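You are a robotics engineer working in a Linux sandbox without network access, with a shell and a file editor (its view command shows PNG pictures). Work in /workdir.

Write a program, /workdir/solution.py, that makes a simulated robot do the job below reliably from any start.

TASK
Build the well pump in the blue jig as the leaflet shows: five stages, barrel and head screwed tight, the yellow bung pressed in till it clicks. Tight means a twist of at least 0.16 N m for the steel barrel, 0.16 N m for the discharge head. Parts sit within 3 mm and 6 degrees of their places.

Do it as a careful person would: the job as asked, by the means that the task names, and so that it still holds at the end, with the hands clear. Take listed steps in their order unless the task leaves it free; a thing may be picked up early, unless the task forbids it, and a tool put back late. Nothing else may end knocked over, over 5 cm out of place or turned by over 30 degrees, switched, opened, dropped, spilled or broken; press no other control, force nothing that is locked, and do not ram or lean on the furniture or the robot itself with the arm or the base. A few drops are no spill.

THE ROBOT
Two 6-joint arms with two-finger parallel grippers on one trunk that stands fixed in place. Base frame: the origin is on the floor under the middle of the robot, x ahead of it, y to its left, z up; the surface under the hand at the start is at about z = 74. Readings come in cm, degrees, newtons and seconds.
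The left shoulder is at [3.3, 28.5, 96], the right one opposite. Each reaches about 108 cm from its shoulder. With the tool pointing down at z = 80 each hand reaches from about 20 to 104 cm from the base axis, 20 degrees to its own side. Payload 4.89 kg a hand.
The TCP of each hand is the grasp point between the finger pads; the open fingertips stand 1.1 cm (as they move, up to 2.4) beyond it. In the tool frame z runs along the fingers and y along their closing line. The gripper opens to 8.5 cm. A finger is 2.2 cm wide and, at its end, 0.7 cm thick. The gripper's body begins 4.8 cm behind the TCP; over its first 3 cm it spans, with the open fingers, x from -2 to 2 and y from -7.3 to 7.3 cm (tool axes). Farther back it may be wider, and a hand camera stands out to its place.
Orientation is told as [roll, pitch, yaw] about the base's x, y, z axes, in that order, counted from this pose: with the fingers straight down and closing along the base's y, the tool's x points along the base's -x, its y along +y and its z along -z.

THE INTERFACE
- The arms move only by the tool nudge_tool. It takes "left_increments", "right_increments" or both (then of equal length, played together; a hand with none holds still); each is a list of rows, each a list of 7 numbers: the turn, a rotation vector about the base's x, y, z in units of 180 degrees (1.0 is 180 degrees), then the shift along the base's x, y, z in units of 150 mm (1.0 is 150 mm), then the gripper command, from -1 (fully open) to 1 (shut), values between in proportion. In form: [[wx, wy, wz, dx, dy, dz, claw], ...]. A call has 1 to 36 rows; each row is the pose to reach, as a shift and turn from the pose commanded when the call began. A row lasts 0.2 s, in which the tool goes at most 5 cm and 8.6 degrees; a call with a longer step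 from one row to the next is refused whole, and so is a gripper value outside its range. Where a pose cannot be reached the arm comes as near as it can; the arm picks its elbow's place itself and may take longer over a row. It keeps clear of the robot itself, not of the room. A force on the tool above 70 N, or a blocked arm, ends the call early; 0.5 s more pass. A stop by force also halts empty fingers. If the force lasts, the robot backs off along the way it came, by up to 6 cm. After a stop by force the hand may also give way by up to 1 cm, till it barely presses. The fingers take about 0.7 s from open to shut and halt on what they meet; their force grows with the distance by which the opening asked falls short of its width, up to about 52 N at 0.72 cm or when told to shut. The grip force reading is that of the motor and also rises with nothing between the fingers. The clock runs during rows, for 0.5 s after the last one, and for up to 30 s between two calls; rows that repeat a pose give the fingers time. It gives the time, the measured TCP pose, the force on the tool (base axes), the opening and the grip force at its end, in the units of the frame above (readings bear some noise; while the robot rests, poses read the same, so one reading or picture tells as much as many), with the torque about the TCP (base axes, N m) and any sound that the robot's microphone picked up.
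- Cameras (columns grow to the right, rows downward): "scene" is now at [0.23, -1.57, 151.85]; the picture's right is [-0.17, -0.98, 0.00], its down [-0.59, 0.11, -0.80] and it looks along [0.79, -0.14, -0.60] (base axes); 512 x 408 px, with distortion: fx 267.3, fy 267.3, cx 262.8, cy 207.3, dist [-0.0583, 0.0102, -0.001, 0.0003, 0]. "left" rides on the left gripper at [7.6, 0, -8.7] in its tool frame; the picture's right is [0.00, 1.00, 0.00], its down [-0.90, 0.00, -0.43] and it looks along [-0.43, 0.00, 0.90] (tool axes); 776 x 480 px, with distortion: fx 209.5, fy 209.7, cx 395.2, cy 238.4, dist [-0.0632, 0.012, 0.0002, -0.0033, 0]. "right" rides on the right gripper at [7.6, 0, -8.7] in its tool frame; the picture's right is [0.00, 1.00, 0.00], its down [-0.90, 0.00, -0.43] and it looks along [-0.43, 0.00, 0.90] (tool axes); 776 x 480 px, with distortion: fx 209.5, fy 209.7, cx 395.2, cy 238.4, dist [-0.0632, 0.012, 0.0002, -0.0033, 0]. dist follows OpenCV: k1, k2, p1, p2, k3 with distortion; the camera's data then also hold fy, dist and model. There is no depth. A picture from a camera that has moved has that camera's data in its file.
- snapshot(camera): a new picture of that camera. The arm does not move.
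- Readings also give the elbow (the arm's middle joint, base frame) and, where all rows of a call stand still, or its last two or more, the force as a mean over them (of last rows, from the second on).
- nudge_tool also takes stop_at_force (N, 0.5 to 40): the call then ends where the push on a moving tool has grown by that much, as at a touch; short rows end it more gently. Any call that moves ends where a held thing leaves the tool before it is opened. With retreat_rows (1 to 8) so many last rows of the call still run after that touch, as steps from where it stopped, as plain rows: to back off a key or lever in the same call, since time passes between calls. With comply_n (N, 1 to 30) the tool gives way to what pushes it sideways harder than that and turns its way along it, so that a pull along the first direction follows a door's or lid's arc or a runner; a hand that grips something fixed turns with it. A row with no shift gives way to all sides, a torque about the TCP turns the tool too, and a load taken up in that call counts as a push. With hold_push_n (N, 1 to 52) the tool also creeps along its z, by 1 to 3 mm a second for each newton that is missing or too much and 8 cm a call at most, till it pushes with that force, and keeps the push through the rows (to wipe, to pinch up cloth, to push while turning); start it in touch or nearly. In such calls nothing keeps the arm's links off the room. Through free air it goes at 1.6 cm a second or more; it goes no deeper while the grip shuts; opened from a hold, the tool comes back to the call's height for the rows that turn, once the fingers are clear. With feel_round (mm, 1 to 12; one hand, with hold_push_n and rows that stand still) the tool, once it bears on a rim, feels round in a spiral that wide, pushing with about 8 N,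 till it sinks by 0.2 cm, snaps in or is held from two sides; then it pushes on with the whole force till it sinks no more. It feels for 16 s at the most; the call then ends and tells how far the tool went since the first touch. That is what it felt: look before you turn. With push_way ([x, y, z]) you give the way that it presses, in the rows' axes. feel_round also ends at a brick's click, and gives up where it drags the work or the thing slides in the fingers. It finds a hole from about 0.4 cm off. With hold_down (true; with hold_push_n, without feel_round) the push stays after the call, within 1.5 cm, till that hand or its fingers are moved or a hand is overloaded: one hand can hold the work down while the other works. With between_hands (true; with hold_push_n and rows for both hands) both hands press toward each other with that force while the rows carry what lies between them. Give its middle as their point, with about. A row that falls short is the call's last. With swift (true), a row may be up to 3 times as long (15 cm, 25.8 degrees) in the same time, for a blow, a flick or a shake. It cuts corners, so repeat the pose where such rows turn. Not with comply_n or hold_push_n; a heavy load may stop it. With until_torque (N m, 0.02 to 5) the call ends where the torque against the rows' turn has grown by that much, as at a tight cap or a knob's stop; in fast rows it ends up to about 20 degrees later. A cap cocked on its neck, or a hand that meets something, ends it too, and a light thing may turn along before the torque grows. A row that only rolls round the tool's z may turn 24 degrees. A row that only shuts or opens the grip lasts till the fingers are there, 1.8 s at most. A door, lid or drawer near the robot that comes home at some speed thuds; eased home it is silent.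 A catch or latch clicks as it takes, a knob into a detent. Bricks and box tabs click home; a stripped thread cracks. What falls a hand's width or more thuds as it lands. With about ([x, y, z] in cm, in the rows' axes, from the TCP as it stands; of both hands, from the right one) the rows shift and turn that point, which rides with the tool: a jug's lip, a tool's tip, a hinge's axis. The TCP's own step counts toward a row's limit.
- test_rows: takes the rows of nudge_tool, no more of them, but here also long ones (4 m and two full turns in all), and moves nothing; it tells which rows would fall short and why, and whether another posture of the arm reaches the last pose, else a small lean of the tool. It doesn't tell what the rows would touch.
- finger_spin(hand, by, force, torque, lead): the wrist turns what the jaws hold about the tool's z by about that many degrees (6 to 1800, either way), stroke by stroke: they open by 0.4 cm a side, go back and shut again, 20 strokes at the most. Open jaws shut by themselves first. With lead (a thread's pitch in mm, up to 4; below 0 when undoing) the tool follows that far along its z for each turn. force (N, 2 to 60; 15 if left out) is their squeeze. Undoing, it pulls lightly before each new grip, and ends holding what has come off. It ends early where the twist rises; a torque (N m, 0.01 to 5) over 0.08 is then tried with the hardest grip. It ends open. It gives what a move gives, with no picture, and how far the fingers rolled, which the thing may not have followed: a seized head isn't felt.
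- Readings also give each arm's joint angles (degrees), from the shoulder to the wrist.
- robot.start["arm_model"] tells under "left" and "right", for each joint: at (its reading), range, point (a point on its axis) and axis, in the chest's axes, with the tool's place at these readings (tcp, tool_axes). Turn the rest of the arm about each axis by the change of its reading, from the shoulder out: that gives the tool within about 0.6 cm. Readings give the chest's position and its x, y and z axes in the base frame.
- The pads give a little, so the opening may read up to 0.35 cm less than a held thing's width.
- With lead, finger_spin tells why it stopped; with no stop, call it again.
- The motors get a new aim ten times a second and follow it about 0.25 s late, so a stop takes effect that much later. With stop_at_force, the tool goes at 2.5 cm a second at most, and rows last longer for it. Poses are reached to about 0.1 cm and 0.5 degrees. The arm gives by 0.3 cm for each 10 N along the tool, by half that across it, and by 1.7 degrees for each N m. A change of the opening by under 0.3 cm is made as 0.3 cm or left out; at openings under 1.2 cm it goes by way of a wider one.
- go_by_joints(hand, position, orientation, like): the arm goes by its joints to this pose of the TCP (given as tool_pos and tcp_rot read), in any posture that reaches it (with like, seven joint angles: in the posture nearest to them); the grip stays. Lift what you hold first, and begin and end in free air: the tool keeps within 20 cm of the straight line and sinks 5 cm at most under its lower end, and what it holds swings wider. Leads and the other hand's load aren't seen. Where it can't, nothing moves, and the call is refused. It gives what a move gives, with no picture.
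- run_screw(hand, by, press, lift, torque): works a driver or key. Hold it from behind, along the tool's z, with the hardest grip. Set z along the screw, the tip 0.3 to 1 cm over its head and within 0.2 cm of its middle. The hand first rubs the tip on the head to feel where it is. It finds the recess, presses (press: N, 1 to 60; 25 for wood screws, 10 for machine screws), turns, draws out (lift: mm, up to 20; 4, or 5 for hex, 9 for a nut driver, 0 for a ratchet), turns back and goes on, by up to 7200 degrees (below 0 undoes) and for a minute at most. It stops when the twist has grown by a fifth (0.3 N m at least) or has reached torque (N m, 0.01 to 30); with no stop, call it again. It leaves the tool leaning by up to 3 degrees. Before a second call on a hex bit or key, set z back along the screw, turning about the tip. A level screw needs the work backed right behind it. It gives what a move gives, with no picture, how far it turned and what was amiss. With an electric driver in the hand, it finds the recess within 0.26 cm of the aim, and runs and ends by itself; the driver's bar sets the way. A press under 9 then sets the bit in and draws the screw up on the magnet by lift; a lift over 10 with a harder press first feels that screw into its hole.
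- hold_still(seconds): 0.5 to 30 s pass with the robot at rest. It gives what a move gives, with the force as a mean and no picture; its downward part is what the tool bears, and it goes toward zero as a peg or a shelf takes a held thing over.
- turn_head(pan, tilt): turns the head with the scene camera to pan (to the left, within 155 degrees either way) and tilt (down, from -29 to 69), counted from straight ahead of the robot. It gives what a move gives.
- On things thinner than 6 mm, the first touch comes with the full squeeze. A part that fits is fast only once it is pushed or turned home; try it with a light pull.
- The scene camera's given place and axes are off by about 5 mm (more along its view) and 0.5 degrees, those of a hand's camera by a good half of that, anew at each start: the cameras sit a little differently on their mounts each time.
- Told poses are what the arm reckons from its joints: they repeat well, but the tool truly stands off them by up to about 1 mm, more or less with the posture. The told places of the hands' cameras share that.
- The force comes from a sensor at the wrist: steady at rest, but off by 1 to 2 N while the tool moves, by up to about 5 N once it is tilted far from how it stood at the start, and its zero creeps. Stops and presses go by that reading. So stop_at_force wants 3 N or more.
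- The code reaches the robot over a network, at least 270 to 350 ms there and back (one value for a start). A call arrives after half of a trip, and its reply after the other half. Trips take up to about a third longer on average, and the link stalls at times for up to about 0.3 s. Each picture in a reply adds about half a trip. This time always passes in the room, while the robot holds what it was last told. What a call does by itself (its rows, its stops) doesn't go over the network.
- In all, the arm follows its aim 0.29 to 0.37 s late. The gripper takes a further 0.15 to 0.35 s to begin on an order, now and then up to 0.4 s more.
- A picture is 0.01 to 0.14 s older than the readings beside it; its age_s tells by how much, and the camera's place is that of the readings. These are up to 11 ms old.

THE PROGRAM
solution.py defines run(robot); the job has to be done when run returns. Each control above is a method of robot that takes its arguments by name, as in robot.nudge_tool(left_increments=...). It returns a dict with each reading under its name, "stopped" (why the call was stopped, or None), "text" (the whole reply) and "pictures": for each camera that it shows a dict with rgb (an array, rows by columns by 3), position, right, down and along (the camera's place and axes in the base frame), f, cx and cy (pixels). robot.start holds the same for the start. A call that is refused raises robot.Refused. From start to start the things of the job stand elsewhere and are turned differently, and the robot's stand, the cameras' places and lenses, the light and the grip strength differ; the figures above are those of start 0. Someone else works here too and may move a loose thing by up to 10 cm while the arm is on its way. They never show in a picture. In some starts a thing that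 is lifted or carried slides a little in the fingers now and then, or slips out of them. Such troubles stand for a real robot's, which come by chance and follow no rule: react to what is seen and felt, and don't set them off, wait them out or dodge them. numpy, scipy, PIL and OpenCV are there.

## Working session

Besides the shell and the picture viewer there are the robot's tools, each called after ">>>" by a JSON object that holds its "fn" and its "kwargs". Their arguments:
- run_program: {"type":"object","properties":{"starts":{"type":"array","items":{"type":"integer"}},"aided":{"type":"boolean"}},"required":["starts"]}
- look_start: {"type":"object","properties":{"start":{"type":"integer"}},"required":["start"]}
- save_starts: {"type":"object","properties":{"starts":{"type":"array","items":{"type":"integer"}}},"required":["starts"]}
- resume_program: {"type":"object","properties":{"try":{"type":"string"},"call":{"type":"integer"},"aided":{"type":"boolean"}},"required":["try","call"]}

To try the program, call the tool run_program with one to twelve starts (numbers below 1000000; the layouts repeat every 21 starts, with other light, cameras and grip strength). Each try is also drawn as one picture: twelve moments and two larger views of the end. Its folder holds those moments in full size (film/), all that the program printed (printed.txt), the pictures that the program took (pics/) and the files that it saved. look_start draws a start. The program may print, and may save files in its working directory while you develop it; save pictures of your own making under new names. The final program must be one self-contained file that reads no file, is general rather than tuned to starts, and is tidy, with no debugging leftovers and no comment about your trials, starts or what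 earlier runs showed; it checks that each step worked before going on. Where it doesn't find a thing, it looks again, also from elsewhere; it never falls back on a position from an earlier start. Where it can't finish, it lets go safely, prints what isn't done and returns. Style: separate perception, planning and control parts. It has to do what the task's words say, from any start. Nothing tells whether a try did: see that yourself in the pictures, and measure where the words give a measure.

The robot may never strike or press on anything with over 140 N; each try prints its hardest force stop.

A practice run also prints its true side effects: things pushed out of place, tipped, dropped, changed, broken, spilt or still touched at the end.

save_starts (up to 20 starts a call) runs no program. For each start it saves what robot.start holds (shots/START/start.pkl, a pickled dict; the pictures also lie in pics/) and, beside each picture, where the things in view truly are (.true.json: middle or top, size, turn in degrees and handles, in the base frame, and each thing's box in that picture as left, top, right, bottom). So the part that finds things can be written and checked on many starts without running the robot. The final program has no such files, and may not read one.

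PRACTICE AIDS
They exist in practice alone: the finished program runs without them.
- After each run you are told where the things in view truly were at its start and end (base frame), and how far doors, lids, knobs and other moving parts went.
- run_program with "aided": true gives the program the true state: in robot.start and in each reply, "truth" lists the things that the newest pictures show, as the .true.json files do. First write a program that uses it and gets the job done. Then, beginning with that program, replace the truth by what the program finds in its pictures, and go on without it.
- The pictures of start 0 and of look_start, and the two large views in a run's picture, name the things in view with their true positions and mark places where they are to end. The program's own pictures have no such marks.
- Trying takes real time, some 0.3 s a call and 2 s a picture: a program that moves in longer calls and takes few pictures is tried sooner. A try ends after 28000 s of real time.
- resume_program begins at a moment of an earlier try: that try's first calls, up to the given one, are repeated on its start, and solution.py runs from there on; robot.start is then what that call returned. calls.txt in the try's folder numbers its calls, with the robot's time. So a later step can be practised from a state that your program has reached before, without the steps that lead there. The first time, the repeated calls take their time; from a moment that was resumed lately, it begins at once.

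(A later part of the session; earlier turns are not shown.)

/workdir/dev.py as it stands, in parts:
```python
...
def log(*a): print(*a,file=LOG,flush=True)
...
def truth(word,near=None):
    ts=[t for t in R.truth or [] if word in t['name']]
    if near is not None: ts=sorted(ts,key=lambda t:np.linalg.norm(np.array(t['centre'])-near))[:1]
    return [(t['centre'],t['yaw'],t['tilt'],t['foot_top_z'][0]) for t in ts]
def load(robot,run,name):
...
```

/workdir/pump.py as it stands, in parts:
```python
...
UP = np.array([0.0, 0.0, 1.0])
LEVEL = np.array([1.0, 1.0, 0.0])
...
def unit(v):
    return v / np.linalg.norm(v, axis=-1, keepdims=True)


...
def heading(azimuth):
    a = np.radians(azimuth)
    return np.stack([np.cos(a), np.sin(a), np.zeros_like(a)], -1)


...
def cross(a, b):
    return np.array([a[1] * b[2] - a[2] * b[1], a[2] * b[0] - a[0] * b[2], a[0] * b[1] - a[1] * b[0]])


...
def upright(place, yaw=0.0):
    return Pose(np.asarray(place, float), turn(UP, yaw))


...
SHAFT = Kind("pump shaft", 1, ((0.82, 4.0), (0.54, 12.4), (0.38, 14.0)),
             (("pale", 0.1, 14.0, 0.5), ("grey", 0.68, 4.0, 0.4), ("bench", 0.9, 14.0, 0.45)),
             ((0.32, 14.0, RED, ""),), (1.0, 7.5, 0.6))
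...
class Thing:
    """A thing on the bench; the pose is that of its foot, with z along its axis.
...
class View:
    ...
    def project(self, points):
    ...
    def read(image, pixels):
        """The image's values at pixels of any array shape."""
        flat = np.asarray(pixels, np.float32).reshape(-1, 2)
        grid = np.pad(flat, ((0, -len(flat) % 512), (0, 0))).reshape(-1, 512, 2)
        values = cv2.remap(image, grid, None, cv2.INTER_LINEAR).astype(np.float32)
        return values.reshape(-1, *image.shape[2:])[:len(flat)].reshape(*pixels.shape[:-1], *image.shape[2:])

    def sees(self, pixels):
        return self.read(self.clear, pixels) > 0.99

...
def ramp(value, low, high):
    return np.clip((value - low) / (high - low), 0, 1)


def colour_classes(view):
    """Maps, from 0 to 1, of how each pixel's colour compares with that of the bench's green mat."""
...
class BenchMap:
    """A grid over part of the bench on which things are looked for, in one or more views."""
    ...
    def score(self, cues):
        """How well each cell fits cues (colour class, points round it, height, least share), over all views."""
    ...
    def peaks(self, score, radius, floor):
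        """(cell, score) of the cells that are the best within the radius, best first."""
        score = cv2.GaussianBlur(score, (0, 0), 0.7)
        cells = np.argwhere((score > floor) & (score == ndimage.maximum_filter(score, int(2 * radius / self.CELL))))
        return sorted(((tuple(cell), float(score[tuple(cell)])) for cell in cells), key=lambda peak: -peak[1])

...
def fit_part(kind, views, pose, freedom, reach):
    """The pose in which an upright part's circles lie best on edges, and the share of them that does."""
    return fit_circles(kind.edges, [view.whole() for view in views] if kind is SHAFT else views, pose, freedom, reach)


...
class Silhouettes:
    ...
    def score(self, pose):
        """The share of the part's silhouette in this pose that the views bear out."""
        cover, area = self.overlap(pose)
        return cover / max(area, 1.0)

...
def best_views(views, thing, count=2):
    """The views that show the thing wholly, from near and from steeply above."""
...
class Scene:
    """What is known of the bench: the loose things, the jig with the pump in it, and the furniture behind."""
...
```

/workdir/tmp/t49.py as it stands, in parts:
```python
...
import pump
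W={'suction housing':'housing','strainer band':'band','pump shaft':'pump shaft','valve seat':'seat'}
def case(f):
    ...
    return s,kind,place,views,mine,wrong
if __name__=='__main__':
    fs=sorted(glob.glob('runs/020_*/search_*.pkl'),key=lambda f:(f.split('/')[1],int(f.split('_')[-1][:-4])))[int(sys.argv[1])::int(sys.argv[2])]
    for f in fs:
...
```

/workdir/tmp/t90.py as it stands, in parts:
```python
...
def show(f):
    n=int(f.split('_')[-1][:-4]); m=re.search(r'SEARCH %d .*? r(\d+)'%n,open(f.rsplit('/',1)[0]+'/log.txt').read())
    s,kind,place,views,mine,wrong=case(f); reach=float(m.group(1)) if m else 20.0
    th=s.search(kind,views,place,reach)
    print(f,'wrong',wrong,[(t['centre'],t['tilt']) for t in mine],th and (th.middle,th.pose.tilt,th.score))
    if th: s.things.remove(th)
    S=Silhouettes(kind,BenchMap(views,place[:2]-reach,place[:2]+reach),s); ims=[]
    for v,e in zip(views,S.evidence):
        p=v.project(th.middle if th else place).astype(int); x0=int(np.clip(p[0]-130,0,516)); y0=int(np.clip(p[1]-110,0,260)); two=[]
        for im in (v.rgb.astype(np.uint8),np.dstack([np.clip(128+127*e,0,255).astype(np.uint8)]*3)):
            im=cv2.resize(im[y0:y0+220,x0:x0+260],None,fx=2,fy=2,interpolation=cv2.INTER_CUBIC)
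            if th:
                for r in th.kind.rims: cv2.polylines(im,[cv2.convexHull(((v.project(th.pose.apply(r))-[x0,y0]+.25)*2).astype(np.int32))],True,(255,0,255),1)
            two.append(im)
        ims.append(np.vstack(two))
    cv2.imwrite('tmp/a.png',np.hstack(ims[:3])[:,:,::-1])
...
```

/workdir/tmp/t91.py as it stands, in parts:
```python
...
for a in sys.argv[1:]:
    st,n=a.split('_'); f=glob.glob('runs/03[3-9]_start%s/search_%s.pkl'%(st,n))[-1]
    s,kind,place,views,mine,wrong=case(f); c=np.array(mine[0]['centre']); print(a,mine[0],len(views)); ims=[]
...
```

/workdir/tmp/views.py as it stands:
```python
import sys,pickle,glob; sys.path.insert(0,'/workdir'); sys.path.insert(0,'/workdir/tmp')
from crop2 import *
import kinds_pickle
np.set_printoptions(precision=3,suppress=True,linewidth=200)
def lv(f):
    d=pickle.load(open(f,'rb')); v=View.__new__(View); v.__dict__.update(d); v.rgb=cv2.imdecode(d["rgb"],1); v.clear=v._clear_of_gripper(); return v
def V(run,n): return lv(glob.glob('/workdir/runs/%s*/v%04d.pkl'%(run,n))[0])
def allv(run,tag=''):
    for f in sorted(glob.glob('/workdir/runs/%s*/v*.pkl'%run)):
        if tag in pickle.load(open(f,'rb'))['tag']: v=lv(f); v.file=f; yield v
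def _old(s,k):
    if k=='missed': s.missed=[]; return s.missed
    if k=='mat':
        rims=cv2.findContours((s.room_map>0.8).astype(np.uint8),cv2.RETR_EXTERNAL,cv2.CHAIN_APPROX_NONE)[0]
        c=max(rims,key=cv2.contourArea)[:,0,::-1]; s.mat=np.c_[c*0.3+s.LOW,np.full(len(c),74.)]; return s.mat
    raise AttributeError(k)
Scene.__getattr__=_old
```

View /workdir/tmp/a.png

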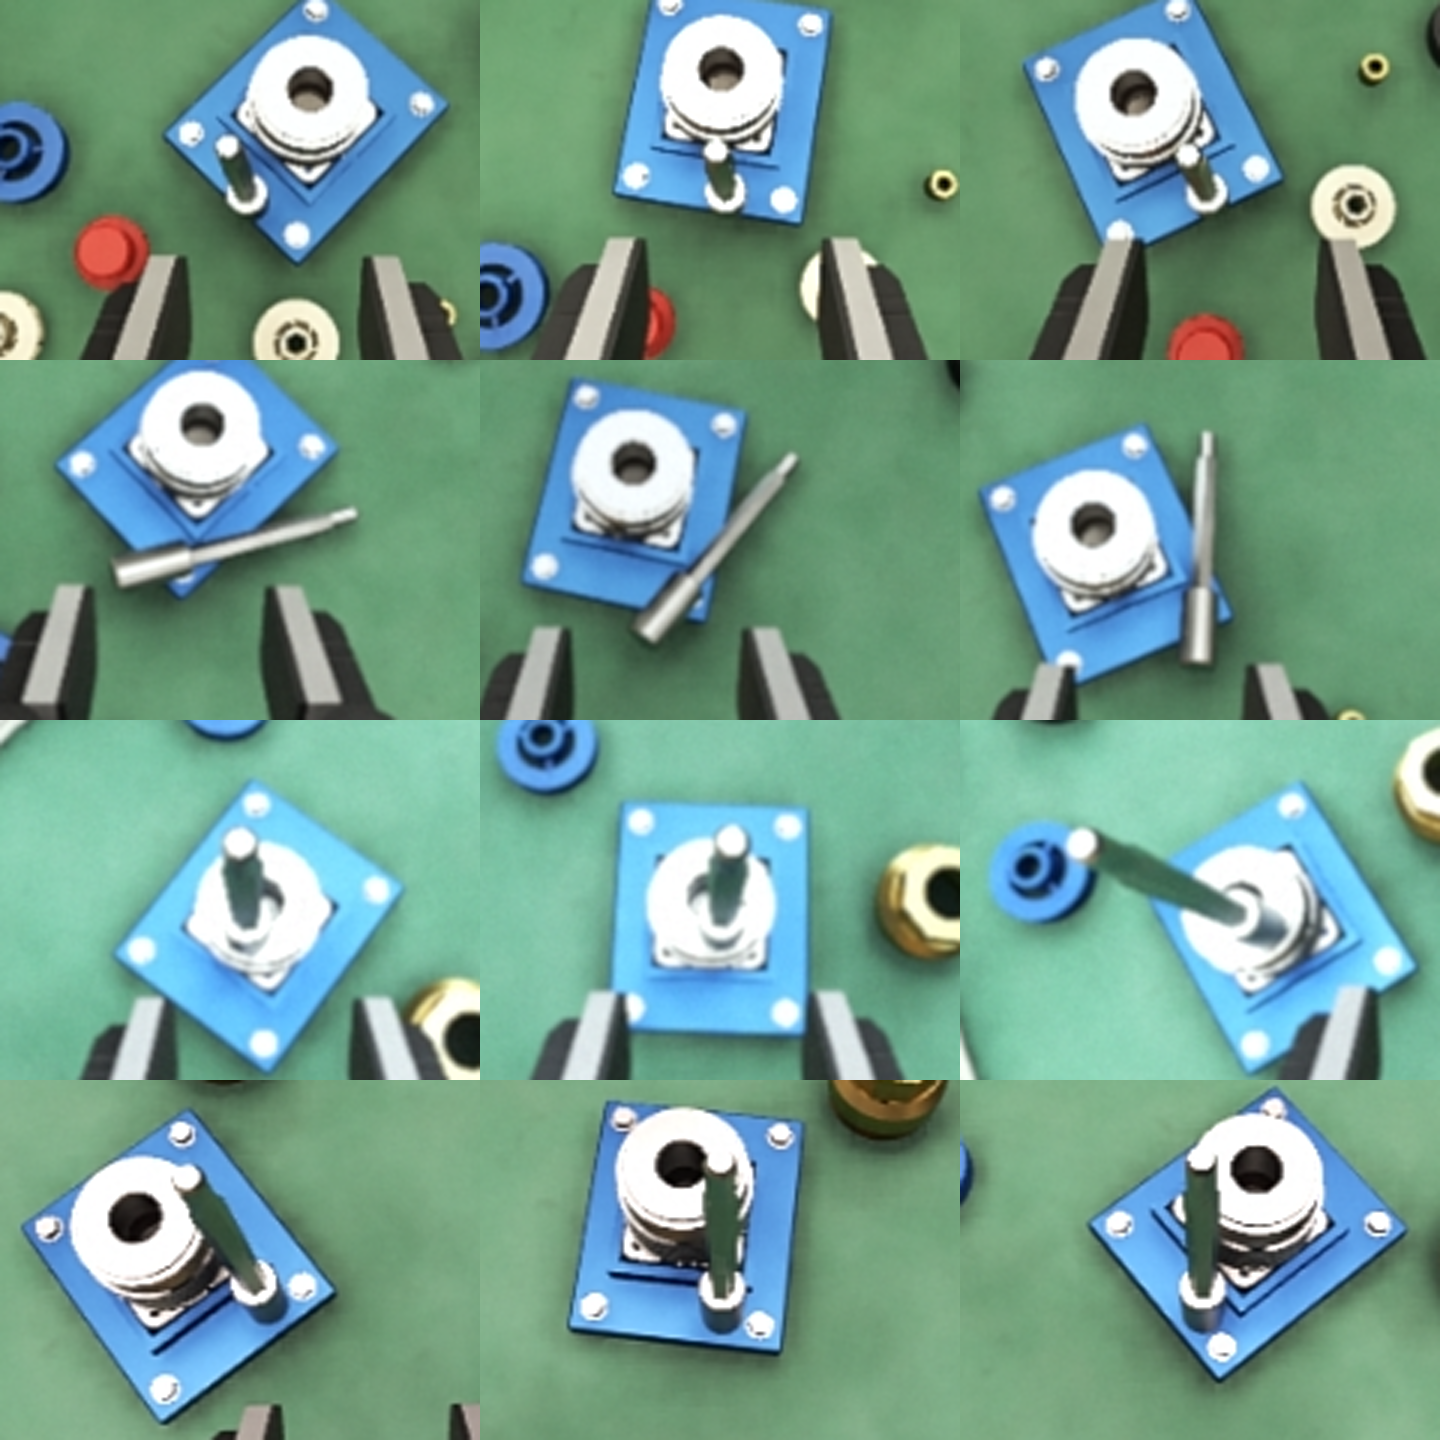

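```bash
cd /workdir && cat src/c1_view*.py | sed -n 1,110p; grep -n "JIG_FLOOR\|JIG_WALL" src/*.py | head -20
```

```text
# ======================================================================================
# Perception
# ======================================================================================

EDGE_BLOOM = 0.4  # pixels by which bright faces seem to grow


class View:
    """A picture of a hand camera, with the pose of the tool that it was taken from."""
    MOUNT = Pose(np.array([7.6, 0.0, -8.7]), turn([0, 1, 0], -25.46) @ turn(UP, 90))

    def __init__(self, picture, tool, gap, mount=np.zeros(6)):
        self.rgb = np.ascontiguousarray(picture["rgb"], np.uint8)
        self.focal = np.array([picture["f"], picture.get("fy", picture["f"])])
        self.centre = np.array([picture["cx"], picture["cy"]])
        self.dist = np.array(picture.get("dist", np.zeros(5)), float)
        self.tool, self.gap = tool, gap
        self.set_mount(mount)
        self.clear = self._clear_of_gripper()

    @cached_property
    def planes(self):
        """Red, green, blue and how grey each pixel is."""
        return np.dstack([self.rgb, 255 * (self.rgb.min(2) + 20.0) / (self.rgb.max(2) + 20.0)]).astype(np.uint8)

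    def set_mount(self, correction):
        self.camera = self.tool @ Pose(correction[:3], from_turn_vector(correction[3:])) @ self.MOUNT

    def project(self, points):
        local = (points - self.camera.pos) @ self.camera.rot
        depth = np.maximum(local[..., 2], 0.3 * np.linalg.norm(local, axis=-1))
        x, y = local[..., 0] / depth, local[..., 1] / depth
        k1, k2, p1, p2, k3 = self.dist
        r2 = x * x + y * y
        radial = 1 + r2 * (k1 + r2 * (k2 + r2 * k3))
        bent = np.stack([x * radial + 2 * p1 * x * y + p2 * (r2 + 2 * x * x),
                         y * radial + p1 * (r2 + 2 * y * y) + 2 * p2 * x * y], -1)
        return bent * self.focal + self.centre

    @staticmethod
    def read(image, pixels):
        """The image's values at pixels of any array shape."""
        flat = np.asarray(pixels, np.float32).reshape(-1, 2)
        grid = np.pad(flat, ((0, -len(flat) % 512), (0, 0))).reshape(-1, 512, 2)
        values = cv2.remap(image, grid, None, cv2.INTER_LINEAR).astype(np.float32)
        return values.reshape(-1, *image.shape[2:])[:len(flat)].reshape(*pixels.shape[:-1], *image.shape[2:])

    def sees(self, pixels):
        return self.read(self.clear, pixels) > 0.99

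    def _clear_of_gripper(self):
        return self._clear_of([self.tool.apply(solid) for solid in gripper_solids(self.gap)])

    def _clear_of(self, solids):
        mask = np.ones(self.rgb.shape[:2], np.float32)
        for solid in solids:
            pixels = self.project(solid).astype(np.float32)
            cv2.fillConvexPoly(mask, cv2.convexHull(pixels).round().astype(np.int32), 0.0)
        return cv2.erode(mask, np.ones((5, 5)), borderValue=0)

    def past(self, solids):
        """The view with these convex solids, too, counted as hiding what is behind them."""
        view = copy.copy(self)
        view.clear = self.clear * self._clear_of(solids)
        return view

    def whole(self):
        """The view with nothing counted as hidden, for things that are nearer than the fingers."""
        view = copy.copy(self)
        view.clear = self._clear_of([])
        return view


@dataclass
class Outline:
    """Edge points of a thing. Going `out` across an edge, the mix `colour` of a view's planes falls."""
    points: np.ndarray
    along: np.ndarray
    out: np.ndarray
    colour: np.ndarray

    @staticmethod
    def join(outlines):
        return Outline(*(np.concatenate([getattr(o, name) for o in outlines])
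                         for name in ("points", "along", "out", "colour")))

    @staticmethod
    def circle(radius, height, colour, count=48):
        out = heading(np.arange(count) * 360.0 / count)
        return Outline(out * radius + UP * height, np.cross(UP, out), out, np.tile(colour, (count, 1)))

    @staticmethod
    def flanks(radius, height, colour, eye, count=20):
        """The two lines in which the wall of a cylinder ends, seen from the eye."""
        spread = math.degrees(math.acos(min(radius / np.linalg.norm(eye[:2]), 1.0)))
        out = np.repeat(heading(azimuth_of(eye) + np.array([-spread, spread])), count, 0)
        rises = np.tile(np.linspace(0.05, 0.95, count), 2)[:, None] * height * UP
        return Outline(out * radius + rises, np.tile(UP, (2 * count, 1)), out, np.tile(colour, (2 * count, 1)))

    @staticmethod
    def polygon(corners, colour, count=12, trim=0.08):
        """Corners run anticlockwise, seen from above."""
        share = np.linspace(trim, 1 - trim, count)[:, None]
        sides = []
        for a, b in zip(corners, np.roll(corners, -1, 0)):
            along = np.tile(unit(b - a), (count, 1))
            sides.append(Outline(a + share * (b - a), along, np.cross(along, UP), np.tile(colour, (count, 1))))
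        return Outline.join(sides)

    def only(self, keep):
src/b_shapes.py:60:JIG_PLATE, JIG_FLOOR, JIG_POCKET, JIG_WALL = (5.13, 6.15), 0.8, 2.93, 1.0
src/c3_fit.py:78:    pocket = Outline.polygon(rectangle(JIG_POCKET, JIG_POCKET, JIG_WALL), -BLUE, 10)
src/c3_fit.py:79:    middle = np.r_[np.zeros(6), jig.pos[:2], BENCH + JIG_FLOOR, 0.0, EDGE_BLOOM]
src/c3_fit.py:97:            wall_pixels = -pocket.facing(eye) * JIG_WALL * view.focal[0] / np.linalg.norm(eye)
src/c3b_shadow.py:31:        plate = [jig.apply(np.vstack([rectangle(*np.add(JIG_PLATE, 0.15), z) for z in (0.0, JIG_FLOOR)]))]
src/c3b_shadow.py:33:                 for corner in rectangle(*np.subtract(JIG_PLATE, 1.0), JIG_FLOOR)]
src/c4_scene.py:192:        jig = Outline.join([Outline.polygon(rectangle(*JIG_PLATE, JIG_FLOOR + 0.5), BLUE, 18, 0.0),
src/c4_scene.py:193:                            Outline.polygon(rectangle(JIG_POCKET + 0.6, JIG_POCKET + 0.6, JIG_FLOOR + JIG_WALL), BLUE)])
```

```bash
cd /workdir && cat > tmp/t92.py <<'P'
import sys; sys.path.insert(0,'/workdir/tmp')
from t49 import *
import re
def cases():
    """(name, scene, views, low, high, true shaft) for searches and bench surveys in which the shaft is missing"""
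    for d in sorted(glob.glob('runs/02[1-5]_*')+glob.glob('runs/03[3-9]_*')):
        try: log=open(d+'/log.txt').read()
        except: continue
        last=None
        for m in re.finditer(r'SEARCH (\d+) pump shaft r(\d+)',log):
            f=d+'/search_%s.pkl'%m.group(1); s,kind,place,views,mine,wrong=case(f); r=float(m.group(2))
            tr=[t for v in views for t in v.truth or [] if t['name']=='pump shaft']
            yield f[5:-4].replace('/search',''),s,views,place[:2]-r,place[:2]+r,tr[-1] if tr else None,place
            last=s
        ns=[int(x) for x in re.findall(r'(\d+) LOOK . \S*search_bench F',log)][:14]
        if len(ns)==14 and last and '033' in d:
            views=[lv(d+'/v%04d.pkl'%n) for n in ns]; tr=[t for v in views for t in v.truth or [] if t['name']=='pump shaft']
            yield d[5:]+'_bench',case(sorted(glob.glob(d+'/search_*.pkl'),key=lambda f:int(f.split('_')[-1][:-4]))[0])[0],views,Scene.LOW,Scene.HIGH,tr[-1] if tr else None,None
if __name__=='__main__':
    C=list(cases()); pickle.dump(C,open('tmp/shaft_cases.pkl','wb'))
    for name,s,views,lo,hi,tr,place in C: print(name,len(views),tr and (tr['centre'],tr['tilt'],tr['foot_top_z'][0]), tr and bool(np.all(lo<tr['centre'][:2]) and np.all(hi>tr['centre'][:2])))
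P
time python3 tmp/t92.py; ls -la tmp/shaft_cases.pkl
```

```text
021_start69_180 3 ([94.5, 15.0, 81.4], 0, 74.4) True
021_start69_234 3 ([94.5, 15.0, 81.4], 0, 74.4) False
021_start69_243 3 ([94.5, 15.0, 81.4], 0, 74.4) False
021_start69_253 3 ([94.5, 15.0, 81.4], 0, 74.4) False
021_start69_262 3 ([94.5, 15.0, 81.4], 0, 74.4) False
021_start69_272 3 ([94.5, 15.0, 81.4], 0, 74.4) False
021_start69_283 3 ([94.5, 15.0, 81.4], 0, 74.4) False
021_start71_194 3 ([82.5, 14.3, 81.0], 0, 74.0) True
021_start71_247 3 ([82.5, 14.3, 81.0], 0, 74.0) False
021_start71_256 3 ([82.5, 14.3, 81.0], 0, 74.0) False
021_start71_276 3 ([82.5, 14.3, 81.0], 0, 74.0) False
021_start71_287 3 ([82.5, 14.3, 81.0], 0, 74.0) False
021_start72_234 3 ([80.9, 22.5, 74.8], 93, 73.1) True
021_start72_248 3 ([80.9, 22.5, 74.8], 93, 73.1) True
021_start72_275 3 ([81.8, 20.1, 81.0], 0, 74.0) True
021_start72_329 3 ([81.8, 20.1, 81.0], 0, 74.0) False
021_start72_338 3 ([81.8, 20.1, 81.0], 0, 74.0) False
022_start84_276 3 ([74.0, 46.0, 81.0], 0, 74.0) True
022_start84_285 3 ([74.0, 46.0, 81.0], 0, 74.0) True
022_start86_275 3 ([72.1, 44.1, 81.0], 0, 74.0) True
022_start86_284 3 ([72.1, 44.1, 81.0], 0, 74.0) True
022_start90_274 3 ([82.0, 15.9, 81.0], 0, 74.0) True
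022_start90_283 3 ([82.0, 15.9, 81.0], 0, 74.0) True
023_start107_192 3 ([76.2, 13.8, 74.8], 93, 73.4) True
023_start107_206 3 ([76.2, 13.8, 74.8], 93, 73.4) True
023_start107_231 3 ([84.2, 18.2, 74.8], 93, 73.4) True
023_start107_242 3 ([84.2, 18.2, 74.8], 93, 73.4) True
023_start107_267 3 ([83.9, 18.2, 81.0], 0, 74.0) True
023_start107_277 3 ([83.9, 18.2, 81.0], 0, 74.0) True
023_start108_235 3 ([82.7, 9.6, 81.0], 0, 74.0) True
023_start108_244 3 ([82.7, 9.6, 81.0], 0, 74.0) True
033_start147_246 3 ([82.1, 22.1, 81.0], 0, 74.0) True
033_start147_255 3 ([82.1, 22.1, 81.0], 0, 74.0) True
033_start147_bench 14 ([94.5, 20.0, 81.4], 0, 74.4) True
033_start148_193 3 ([81.9, 50.0, 81.0], 0, 74.0) True
033_start148_202 3 ([81.9, 50.0, 81.0], 0, 74.0) True
033_start149_230 3 ([84.1, 20.1, 81.0], 0, 74.0) True
033_start149_239 3 ([84.1, 20.1, 81.0], 0, 74.0) True
033_start150_193 3 ([84.9, 5.5, 82.0], 0, 75.0) True
033_start150_bench 14 ([84.9, 5.5, 82.0], 0, 75.0) True
033_start151_210 3 ([80.8, 6.8, 75.8], 102, 73.2) True
033_start151_219 3 ([80.8, 6.8, 75.8], 102, 73.2) False
033_start151_bench 14 ([80.8, 6.8, 75.8], 102, 73.2) True
033_start152_195 3 ([83.0, 11.5, 75.3], 97, 73.1) True
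033_start152_204 3 ([83.0, 11.5, 75.3], 97, 73.1) True
033_start152_228 3 ([81.2, 48.5, 81.0], 0, 74.0) True
033_start152_237 3 ([81.2, 48.5, 81.0], 0, 74.0) True
033_start153_193 3 ([85.6, -8.5, 87.2], 0, 80.2) True
033_start153_bench 14 ([85.6, -8.5, 87.2], 0, 80.2) True
033_start155_192 3 ([83.8, 9.7, 82.0], 0, 75.0) True
033_start155_201 3 ([83.8, 9.7, 82.0], 0, 75.0) True
033_start155_bench 14 ([83.8, 9.7, 82.0], 0, 75.0) True
033_start156_202 3 ([85.4, 2.0, 87.2], 0, 80.2) True
033_start156_212 3 ([85.4, 2.0, 87.2], 0, 80.2) True
033_start156_bench 14 ([85.4, 2.0, 87.2], 0, 80.2) True
033_start157_198 3 ([83.8, 9.7, 82.0], 0, 75.0) True
033_start157_bench 14 ([83.8, 9.7, 82.0], 0, 75.0) True
-rw-r--r-- 1 agent agent 704891126 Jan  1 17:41 tmp/shaft_cases.pkl
real	0m5.547s
user	0m3.356s
sys	0m2.097s
```

```bash
cd /workdir && rm tmp/shaft_cases.pkl; grep -n "search_bench F" runs/033_start147/log.txt | head -1; sed -n 58,100p runs/033_start147/log.txt | cut -c1-150 | grep -v "travel/go\|swing" | head -20; cat > tmp/t93.py <<'P'
import sys; sys.path.insert(0,'/workdir/tmp')
from t92 import *
def likeness(views,pales,feet):
    """per foot: how well all views that see it show a bright top and collar with a dull stem between"""
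    total=weights=0
    for v,pale in zip(views,pales):
        toward=v.camera.pos-feet; side=unit(toward*LEVEL+1e-6); across=np.cross(UP,side)
        def rd(p): return v.read(pale,v.project(p))
        top=rd(feet+UP*14)
        collar=np.mean([rd(feet+UP*4+0.68*(side*math.cos(a)+across*math.sin(a))) for a in (-1.4,-0.7,0,0.7,1.4)],0)
        stem=1-np.mean([rd(feet+UP*h+side*0.45) for h in (6,8,10,11.5)],0)
        ring=1-np.mean([rd(feet+UP*14+0.65*heading(a)) for a in range(0,360,45)],0)
        fit=top*ramp(collar,0.15,0.6)*ramp(stem,0.2,0.7)*ramp(ring,0.15,0.5)
        w=ramp(unit(v.camera.pos-feet-UP*14)[...,2],0.5,0.8)*v.sees(v.project(feet+UP*14))*v.sees(v.project(feet+UP*4))
        total=total+w*np.log(0.05+0.95*fit); weights=weights+w
    return np.exp(total/np.maximum(weights,1e-3))*ramp(weights,0.5,2.0)
if __name__=='__main__':
  for k,(name,s,views,lo,hi,tr,place) in enumerate(cases()):
    if k%2!=int(sys.argv[1]): continue
    t0=time.time(); b=BenchMap(views,lo,hi); pales=[colour_classes(v)['pale'] for v in views]; found=[]
    for rise in (0,0.4,1,2,6.2):
        sc=likeness(views,pales,b.cells+UP*rise).astype(np.float32)
        found+=[(val,b.cells[c]+UP*rise) for c,val in b.peaks(sc,1.0,0.03)[:5]]
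    found.sort(key=lambda f:-f[0]); stands=tr and tr['tilt']==0
    foot=np.r_[tr['centre'][:2],tr['foot_top_z'][0]] if tr else None
    good=[f for f in found if stands and np.linalg.norm((f[1]-foot)[:2])<0.8]; bad=[f for f in found if not(stands and np.linalg.norm((f[1]-foot)[:2])<2.5)]
    inside=stands and bool(np.all(lo<foot[:2]) and np.all(hi>foot[:2]))
    print(name,'%.0fs'%(time.time()-t0),('TRUE %.2f dz %.1f'%(good[0][0],good[0][1][2]-foot[2]) if good else 'MISSED') if inside else '-','| false',['%.2f z%.1f'%(f[0],f[1][2]-74) for f in bad[:2]],flush=True)
P
(python3 tmp/t93.py 0 > tmp/r0.txt 2>&1 & python3 tmp/t93.py 1 > tmp/r1.txt 2>&1; wait); sort tmp/r0.txt tmp/r1.txt
```

```text
100:134 LOOK l do/fetch/take/search_bench F [-0.3  0.1  0.6] T [-0.01 -0.02  0.  ] gap 8.53
84 LOOK r go/look_round F [0.3 0.6 0.4] T [-0.11  0.04 -0.01] gap 8.53
STATE b0 86
89 LOOK l fetch/take/inspect/sight F [-0.3  0.9 -0.4] T [-0.12 -0.05 -0.01] gap 7.05
92 LOOK l fetch/take/inspect/sight F [-0.3  0.3 -1.5] T [-0.13 -0.09  0.02] gap 7.05
97 LOOK l take/grip2/grip/sight F [-0.1  0.5 -0.1] T [-0.05  0.    0.01] gap 7.05
98 t184 l grip2/grip/move n1 tcp [81.62 22.27 82.5 ] az -103 off [0.05 0.01 0.07] F [-0.1  0.6 -0.7] T [-0.1   0.02 -0.01] gap 7.05 0.0 
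99 t187 l take/grip2/grip/feel n11 tcp [81.61 22.24 78.42] az -103 off [ 0.04 -0.02 -0.01] F [ 0.   0.6 -0.5] T [-0.12  0.02  0.01] gap 7.05 0.1 
100 t190 l grip2/grip/shut/set_gap n1 tcp [81.6  22.24 78.44] az -103 off [ 0.03 -0.02  0.01] F [-1.7  0.7  0.7] T [-0.03 -0.07 -0.02] gap 5.48 57.8 
102 t193 l grip2/grip/move n4 part [81.34 21.52 76.46] az -103 off [-0.03  0.06 -0.04] F [ 0.2  0.3 -6.4] T [-0.1   0.04 -0.04] gap 5.48 58.4 
104 LOOK l grip2/grip/check_hold/measure_hold F [ 0.5  0.3 -6.4] T [-0.09  0.08 -0.06] gap 5.48
108 LOOK l fit/line_up/check_hold/measure_hold F [-0.1  1.  -6.3] T [-0.17 -0.01 -0.01] gap 5.48
109 t204 l fit/line_up/move n10 part [85.89 -5.18 76.46] az -69 off [-0.06 -0.05 -0.04] F [-0.1  0.7 -6.6] T [-0.14 -0.01 -0.02] gap 5.48 58.4 
111 LOOK l fit/line_up/check_hold/measure_hold F [ 0.   1.  -6.4] T [-0.17  0.   -0.04] gap 5.48
112 t207 l fit/line_up/move n1 part [85.93 -5.11 76.46] az -70 off [-0.01  0.01 -0.04] F [-0.4  0.5 -6.2] T [-0.11 -0.04  0.02] gap 5.48 58.2 
114 LOOK l fit/line_up/check_hold/measure_hold F [-0.4  0.6 -6.2] T [-0.11 -0.04  0.01] gap 5.48
115 t212 l fit/low2/lower/feel n15 part [85.97 -5.14 75.64] az -69 off [ 0.03 -0.01  0.84] F [-0.7  1.2 -6.2] T [-0.08  0.02  0.01] gap 5.48 58.0 STOP
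116 t215 l low2/lower/push/feel n15 part [85.95 -5.13 75.  ] az -70 off [-0.03  0.03  1.08] F [ 0.5  0.3 -2.8] T [-0.13  0.01  0.04] gap 5.48 58.3 STO
LEFT 0 0.00
117 t217 l rel2/release/let_go/set_gap n1 tcp [85.71 -4.37 79.46] az -69 off [ 0.   -0.02  0.02] F [-0.3  0.3 -0.9] T [-0.09 -0.05  0.02] gap 7.05 0.0
118 t219 l rel2/release/move n4 tcp [85.7  -4.38 83.27] az -69 off [-0.01 -0.03 -0.07] F [-0.3  0.6 -1.6] T [-0.18 -0.07  0.  ] gap 7.05 0.0 
021_start69_180 1s TRUE 0.72 dz -0.4 | false ['0.28 z0.0', '0.23 z0.0']
021_start69_234 0s - | false ['0.11 z0.0', '0.11 z0.4']
021_start69_243 0s - | false []
021_start69_253 1s - | false ['0.05 z0.0', '0.05 z0.0']
021_start69_262 0s - | false []
021_start69_272 1s - | false ['0.05 z0.0', '0.05 z0.0']
021_start69_283 1s - | false ['0.05 z0.0', '0.05 z0.0']
021_start71_194 1s TRUE 0.68 dz 0.0 | false ['0.16 z0.4', '0.16 z0.0']
021_start71_247 1s - | false ['0.17 z2.0', '0.14 z1.0']
021_start71_256 0s - | false ['0.12 z1.0', '0.11 z0.4']
021_start71_276 0s - | false ['0.14 z0.0', '0.14 z0.0']
021_start71_287 0s - | false ['0.11 z1.0', '0.04 z0.0']
021_start72_234 1s - | false ['0.56 z0.0', '0.52 z0.4']
021_start72_248 0s - | false ['0.05 z0.0', '0.05 z0.0']
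021_start72_275 1s TRUE 0.70 dz 0.0 | false ['0.40 z1.0', '0.38 z2.0']
021_start72_329 1s - | false ['0.09 z0.0', '0.08 z0.0']
021_start72_338 0s - | false []
022_start84_276 1s TRUE 0.74 dz 0.0 | false ['0.12 z0.4', '0.12 z1.0']
022_start84_285 0s TRUE 0.78 dz 0.0 | false ['0.06 z0.0', '0.06 z0.4']
022_start86_275 1s TRUE 0.63 dz 0.0 | false ['0.11 z1.0', '0.11 z0.4']
022_start86_284 0s TRUE 0.72 dz 0.0 | false ['0.18 z6.2', '0.10 z2.0']
022_start90_274 0s TRUE 0.72 dz 0.0 | false ['0.34 z0.4', '0.33 z1.0']
022_start90_283 0s TRUE 0.74 dz 0.0 | false ['0.22 z6.2', '0.18 z2.0']
023_start107_192 1s - | false ['0.15 z2.0', '0.14 z1.0']
023_start107_206 0s - | false ['0.05 z0.0', '0.04 z0.0']
023_start107_231 0s - | false ['0.26 z0.4', '0.24 z0.0']
023_start107_242 0s - | false ['0.16 z0.0', '0.14 z0.4']
023_start107_267 1s TRUE 0.62 dz 0.0 | false ['0.26 z0.4', '0.25 z0.0']
023_start107_277 0s TRUE 0.71 dz 0.0 | false ['0.18 z6.2', '0.13 z6.2']
023_start108_235 1s TRUE 0.54 dz 0.0 | false ['0.34 z2.0', '0.28 z1.0']
023_start108_244 0s TRUE 0.57 dz 0.0 | false ['0.13 z0.4', '0.12 z2.0']
033_start147_246 1s TRUE 0.62 dz 0.0 | false ['0.32 z2.0', '0.29 z0.4']
033_start147_255 0s TRUE 0.76 dz 0.0 | false ['0.10 z2.0', '0.07 z2.0']
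033_start147_bench 12s TRUE 0.45 dz 0.0 | false ['0.29 z0.4', '0.29 z0.0']
033_start148_193 1s TRUE 0.68 dz 0.4 | false ['0.25 z0.0', '0.17 z0.4']
033_start148_202 0s TRUE 0.78 dz 0.0 | false ['0.11 z0.4', '0.11 z0.0']
033_start149_230 1s TRUE 0.71 dz 0.0 | false ['0.29 z2.0', '0.24 z1.0']
033_start149_239 0s TRUE 0.65 dz 0.0 | false ['0.16 z6.2', '0.15 z6.2']
033_start150_193 1s TRUE 0.75 dz 0.0 | false ['0.50 z0.4', '0.48 z0.0']
033_start150_bench 13s MISSED | false ['0.22 z2.0', '0.20 z0.0']
033_start151_210 1s - | false ['0.49 z0.4', '0.45 z0.0']
033_start151_219 0s - | false ['0.26 z6.2', '0.22 z2.0']
033_start151_bench 12s - | false ['0.36 z2.0', '0.32 z1.0']
033_start152_195 1s - | false ['0.27 z0.0', '0.24 z0.4']
033_start152_204 0s - | false ['0.28 z0.4', '0.27 z1.0']
033_start152_228 0s TRUE 0.56 dz 0.0 | false ['0.12 z0.0', '0.09 z0.4']
033_start152_237 0s TRUE 0.59 dz 0.0 | false ['0.05 z0.0', '0.05 z0.0']
033_start153_193 1s TRUE 0.65 dz 0.0 | false ['0.28 z0.4', '0.27 z0.0']
033_start153_bench 12s MISSED | false ['0.27 z1.0', '0.24 z1.0']
033_start155_192 1s TRUE 0.62 dz -0.6 | false ['0.36 z0.0', '0.36 z0.4']
033_start155_201 0s TRUE 0.73 dz 0.0 | false ['0.08 z6.2', '0.08 z0.0']
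033_start155_bench 12s TRUE 0.31 dz 0.0 | false ['0.29 z0.0', '0.22 z1.0']
033_start156_202 1s TRUE 0.63 dz 0.0 | false ['0.27 z6.2', '0.24 z0.0']
033_start156_212 0s MISSED | false ['0.12 z0.0', '0.11 z0.0']
033_start156_bench 12s MISSED | false ['0.19 z2.0', '0.17 z1.0']
033_start157_198 1s TRUE 0.61 dz 0.0 | false ['0.47 z0.0', '0.45 z0.4']
033_start157_bench 11s TRUE 0.27 dz 0.0 | false ['0.26 z0.0', '0.23 z6.2']
```

```bash
cd /workdir && cat > tmp/t94.py <<'P'
import sys; sys.path.insert(0,'/workdir/tmp')
from t93 import *
ring = heading(np.arange(0, 360, 3.0))[:, :2]
CUES=(("pale", 0.1, 14.0, 0.5), ("grey", 0.68, 4.0, 0.4), ("dull", 0.75, 14.0, 0.45))
for k,(name,s,views,lo,hi,tr,place) in enumerate(cases()):
    if k%2!=int(sys.argv[1]): continue
    t0=time.time(); b=BenchMap(views,lo,hi); found=[]
    for c in b.classes: c['dull']=255-c['pale']
    pales=[c['pale'].astype(np.float32)/255 for c in b.classes]
    for rise in (0,1,2,6.2):
        b.pixels={}; sc=b.score([(n, ring*r, h+rise, l) for n,r,h,l in CUES])
        for rank,(c,val) in enumerate(b.peaks(sc,0.82,0.15)[:12]):
            th=Thing(SHAFT,upright(b.cells[c]+UP*rise)); vs=best_views(views,th,3)
            pose,sup=fit_part(SHAFT,vs,th.pose,[0.4,0.4,0.4,0,0,0],0.0)
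            lk=float(likeness(vs,[pales[views.index(v)] for v in vs],pose.pos[None])[0])
            found.append((sup*lk,pose.pos,val,sup,lk,rank))
    found.sort(key=lambda f:-f[0]); stands=tr and tr['tilt']==0
    foot=np.r_[tr['centre'][:2],tr['foot_top_z'][0]] if tr else None
    good=[f for f in found if stands and np.linalg.norm((f[1]-foot)[:2])<0.8]; bad=[f for f in found if not(stands and np.linalg.norm((f[1]-foot)[:2])<1.5)]
    inside=stands and bool(np.all(lo<foot[:2]) and np.all(hi>foot[:2]))
    fm=lambda f:'map %.2f #%d sup %.2f like %.2f'%(f[2],f[5],f[3],f[4])
    print('%-20s'%name,'%.0fs'%(time.time()-t0),('TRUE %s d %s'%(fm(good[0]),(good[0][1]-foot).round(1)) if good else 'MISSED') if inside else '-','| false',[fm(f) for f in bad[:1]],'maxsup %.2f'%max([f[3] for f in bad],default=0),flush=True)
P
(python3 tmp/t94.py 0 > tmp/r0.txt 2>&1 & python3 tmp/t94.py 1 > tmp/r1.txt 2>&1; wait); sort tmp/r0.txt tmp/r1.txt
```

```text
021_start69_180      5s TRUE map 0.76 #3 sup 1.00 like 1.00 d [ 0.  -0.  -0.1] | false ['map 0.79 #2 sup 0.35 like 0.12'] maxsup 0.63
021_start69_234      4s - | false ['map 0.26 #10 sup 0.26 like 0.08'] maxsup 0.26
021_start69_243      0s - | false ['map 0.18 #0 sup 0.00 like 0.02'] maxsup 0.00
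021_start69_253      3s - | false ['map 0.20 #11 sup 0.19 like 0.05'] maxsup 0.46
021_start69_262      0s - | false ['map 0.41 #0 sup 0.00 like 0.02'] maxsup 0.00
021_start69_272      1s - | false ['map 0.26 #5 sup 0.16 like 0.01'] maxsup 0.25
021_start69_283      1s - | false ['map 0.16 #2 sup 0.16 like 0.06'] maxsup 0.50
021_start71_194      4s TRUE map 0.71 #1 sup 0.90 like 1.00 d [ 0.  -0.   0.1] | false ['map 0.16 #11 sup 0.47 like 0.13'] maxsup 0.47
021_start71_247      5s - | false ['map 0.53 #6 sup 0.28 like 0.13'] maxsup 0.48
021_start71_256      1s - | false ['map 0.31 #1 sup 0.17 like 0.03'] maxsup 0.29
021_start71_276      4s - | false ['map 0.54 #10 sup 0.26 like 0.13'] maxsup 0.41
021_start71_287      1s - | false ['map 0.16 #2 sup 0.07 like 0.03'] maxsup 0.19
021_start72_234      4s - | false ['map 0.59 #1 sup 0.23 like 0.84'] maxsup 0.54
021_start72_248      0s - | false ['map 0.29 #0 sup 0.00 like 0.00'] maxsup 0.00
021_start72_275      4s TRUE map 0.74 #1 sup 1.00 like 1.00 d [-0.   0.  -0.1] | false ['map 0.31 #11 sup 0.33 like 0.45'] maxsup 0.43
021_start72_329      2s - | false ['map 0.31 #3 sup 0.22 like 0.12'] maxsup 0.41
021_start72_338      0s - | false [] maxsup 0.00
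022_start84_276      3s TRUE map 0.74 #0 sup 1.00 like 1.00 d [ 0.1  0.  -0. ] | false ['map 0.16 #9 sup 0.23 like 0.13'] maxsup 0.52
022_start84_285      2s TRUE map 0.77 #0 sup 1.00 like 1.00 d [ 0.1  0.  -0. ] | false ['map 0.18 #7 sup 0.17 like 0.15'] maxsup 0.40
022_start86_275      2s TRUE map 0.58 #2 sup 1.00 like 1.00 d [-0. -0. -0.] | false ['map 0.19 #6 sup 0.15 like 0.12'] maxsup 0.56
022_start86_284      1s TRUE map 0.74 #0 sup 1.00 like 1.00 d [-0. -0.  0.] | false ['map 0.32 #1 sup 0.12 like 0.22'] maxsup 0.21
022_start90_274      4s TRUE map 0.72 #0 sup 1.00 like 1.00 d [0. 0. 0.] | false ['map 0.40 #8 sup 0.28 like 0.61'] maxsup 0.45
022_start90_283      3s TRUE map 0.75 #0 sup 1.00 like 1.00 d [0.  0.  0.1] | false ['map 0.84 #0 sup 0.36 like 0.24'] maxsup 0.36
023_start107_192     4s - | false ['map 0.36 #9 sup 0.33 like 0.09'] maxsup 0.48
023_start107_206     0s - | false ['map 0.38 #1 sup 0.22 like 0.05'] maxsup 0.33
023_start107_231     4s - | false ['map 0.49 #2 sup 0.20 like 0.41'] maxsup 0.42
023_start107_242     1s - | false ['map 0.25 #3 sup 0.15 like 0.22'] maxsup 0.48
023_start107_267     4s TRUE map 0.57 #0 sup 1.00 like 1.00 d [ 0.   0.  -0.1] | false ['map 0.59 #0 sup 0.23 like 0.39'] maxsup 0.44
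023_start107_277     1s TRUE map 0.74 #0 sup 1.00 like 1.00 d [ 0.   0.  -0.1] | false ['map 0.48 #0 sup 0.16 like 0.20'] maxsup 0.21
023_start108_235     4s TRUE map 0.55 #2 sup 1.00 like 1.00 d [ 0.  0. -0.] | false ['map 0.51 #3 sup 0.28 like 0.27'] maxsup 0.46
023_start108_244     1s TRUE map 0.64 #0 sup 0.98 like 0.98 d [-0.   0.  -0.1] | false ['map 0.26 #2 sup 0.37 like 0.11'] maxsup 0.46
033_start147_246     5s TRUE map 0.58 #5 sup 0.85 like 1.00 d [-0.  -0.   0.1] | false ['map 0.51 #7 sup 0.28 like 0.37'] maxsup 0.48
033_start147_255     1s TRUE map 0.76 #0 sup 1.00 like 1.00 d [-0.1 -0.1  0.1] | false ['map 0.27 #1 sup 0.16 like 0.13'] maxsup 0.30
033_start147_bench   6s MISSED | false ['map 0.64 #1 sup 0.36 like 0.22'] maxsup 0.60
033_start148_193     4s TRUE map 0.58 #2 sup 0.96 like 1.00 d [ 0.1 -0.   0. ] | false ['map 0.58 #5 sup 0.26 like 0.34'] maxsup 0.50
033_start148_202     2s TRUE map 0.78 #0 sup 0.95 like 1.00 d [ 0.1 -0.  -0. ] | false ['map 0.17 #4 sup 0.37 like 0.12'] maxsup 0.41
033_start149_230     5s TRUE map 0.73 #0 sup 0.99 like 1.00 d [-0.   0.  -0.1] | false ['map 0.30 #11 sup 0.19 like 0.42'] maxsup 0.74
033_start149_239     1s TRUE map 0.70 #0 sup 1.00 like 1.00 d [ 0.   0.1 -0. ] | false ['map 0.43 #1 sup 0.14 like 0.19'] maxsup 0.17
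033_start150_193     5s TRUE map 0.75 #1 sup 0.93 like 1.00 d [ 0.  -0.1 -0. ] | false ['map 0.70 #3 sup 0.26 like 0.55'] maxsup 0.47
033_start150_bench   6s MISSED | false ['map 0.60 #8 sup 0.32 like 0.26'] maxsup 0.70
033_start151_210     5s - | false ['map 0.66 #0 sup 0.38 like 0.50'] maxsup 0.61
033_start151_219     5s - | false ['map 0.57 #0 sup 0.23 like 0.33'] maxsup 0.48
033_start151_bench   6s - | false ['map 0.62 #5 sup 0.27 like 0.49'] maxsup 0.60
033_start152_195     5s - | false ['map 0.76 #3 sup 0.22 like 0.23'] maxsup 0.44
033_start152_204     4s - | false ['map 0.31 #1 sup 0.40 like 0.37'] maxsup 0.43
033_start152_228     3s TRUE map 0.57 #1 sup 1.00 like 0.99 d [-0.1  0.1 -0.1] | false ['map 0.32 #6 sup 0.28 like 0.08'] maxsup 0.59
033_start152_237     0s TRUE map 0.63 #0 sup 1.00 like 0.99 d [-0.1  0.1 -0.1] | false ['map 0.35 #0 sup 0.26 like 0.00'] maxsup 0.26
033_start153_193     5s TRUE map 0.63 #5 sup 0.98 like 1.00 d [-0.  -0.1  0.1] | false ['map 0.48 #10 sup 0.30 like 0.34'] maxsup 0.44
033_start153_bench   6s MISSED | false ['map 0.65 #3 sup 0.43 like 0.32'] maxsup 0.67
033_start155_192     5s TRUE map 0.62 #2 sup 1.00 like 1.00 d [ 0.  -0.1  0.1] | false ['map 0.72 #0 sup 0.26 like 0.50'] maxsup 0.46
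033_start155_201     1s TRUE map 0.79 #0 sup 0.74 like 0.91 d [ 0.  -0.1  0.1] | false ['map 0.21 #1 sup 0.25 like 0.12'] maxsup 0.30
033_start155_bench   6s MISSED | false ['map 0.82 #0 sup 0.47 like 0.30'] maxsup 0.70
033_start156_202     5s TRUE map 0.67 #2 sup 0.85 like 1.00 d [-0.1 -0.1 -0.2] | false ['map 0.62 #7 sup 0.30 like 0.31'] maxsup 0.56
033_start156_212     1s TRUE map 0.35 #0 sup 0.74 like 0.00 d [-0.2 -0.1 -0. ] | false ['map 0.17 #2 sup 0.37 like 0.14'] maxsup 0.37
033_start156_bench   6s MISSED | false ['map 0.57 #7 sup 0.28 like 0.21'] maxsup 0.70
033_start157_198     5s TRUE map 0.67 #1 sup 0.99 like 1.00 d [-0.1  0.  -0.3] | false ['map 0.70 #0 sup 0.27 like 0.65'] maxsup 0.43
033_start157_bench   6s MISSED | false ['map 0.63 #2 sup 0.36 like 0.27'] maxsup 0.67
```

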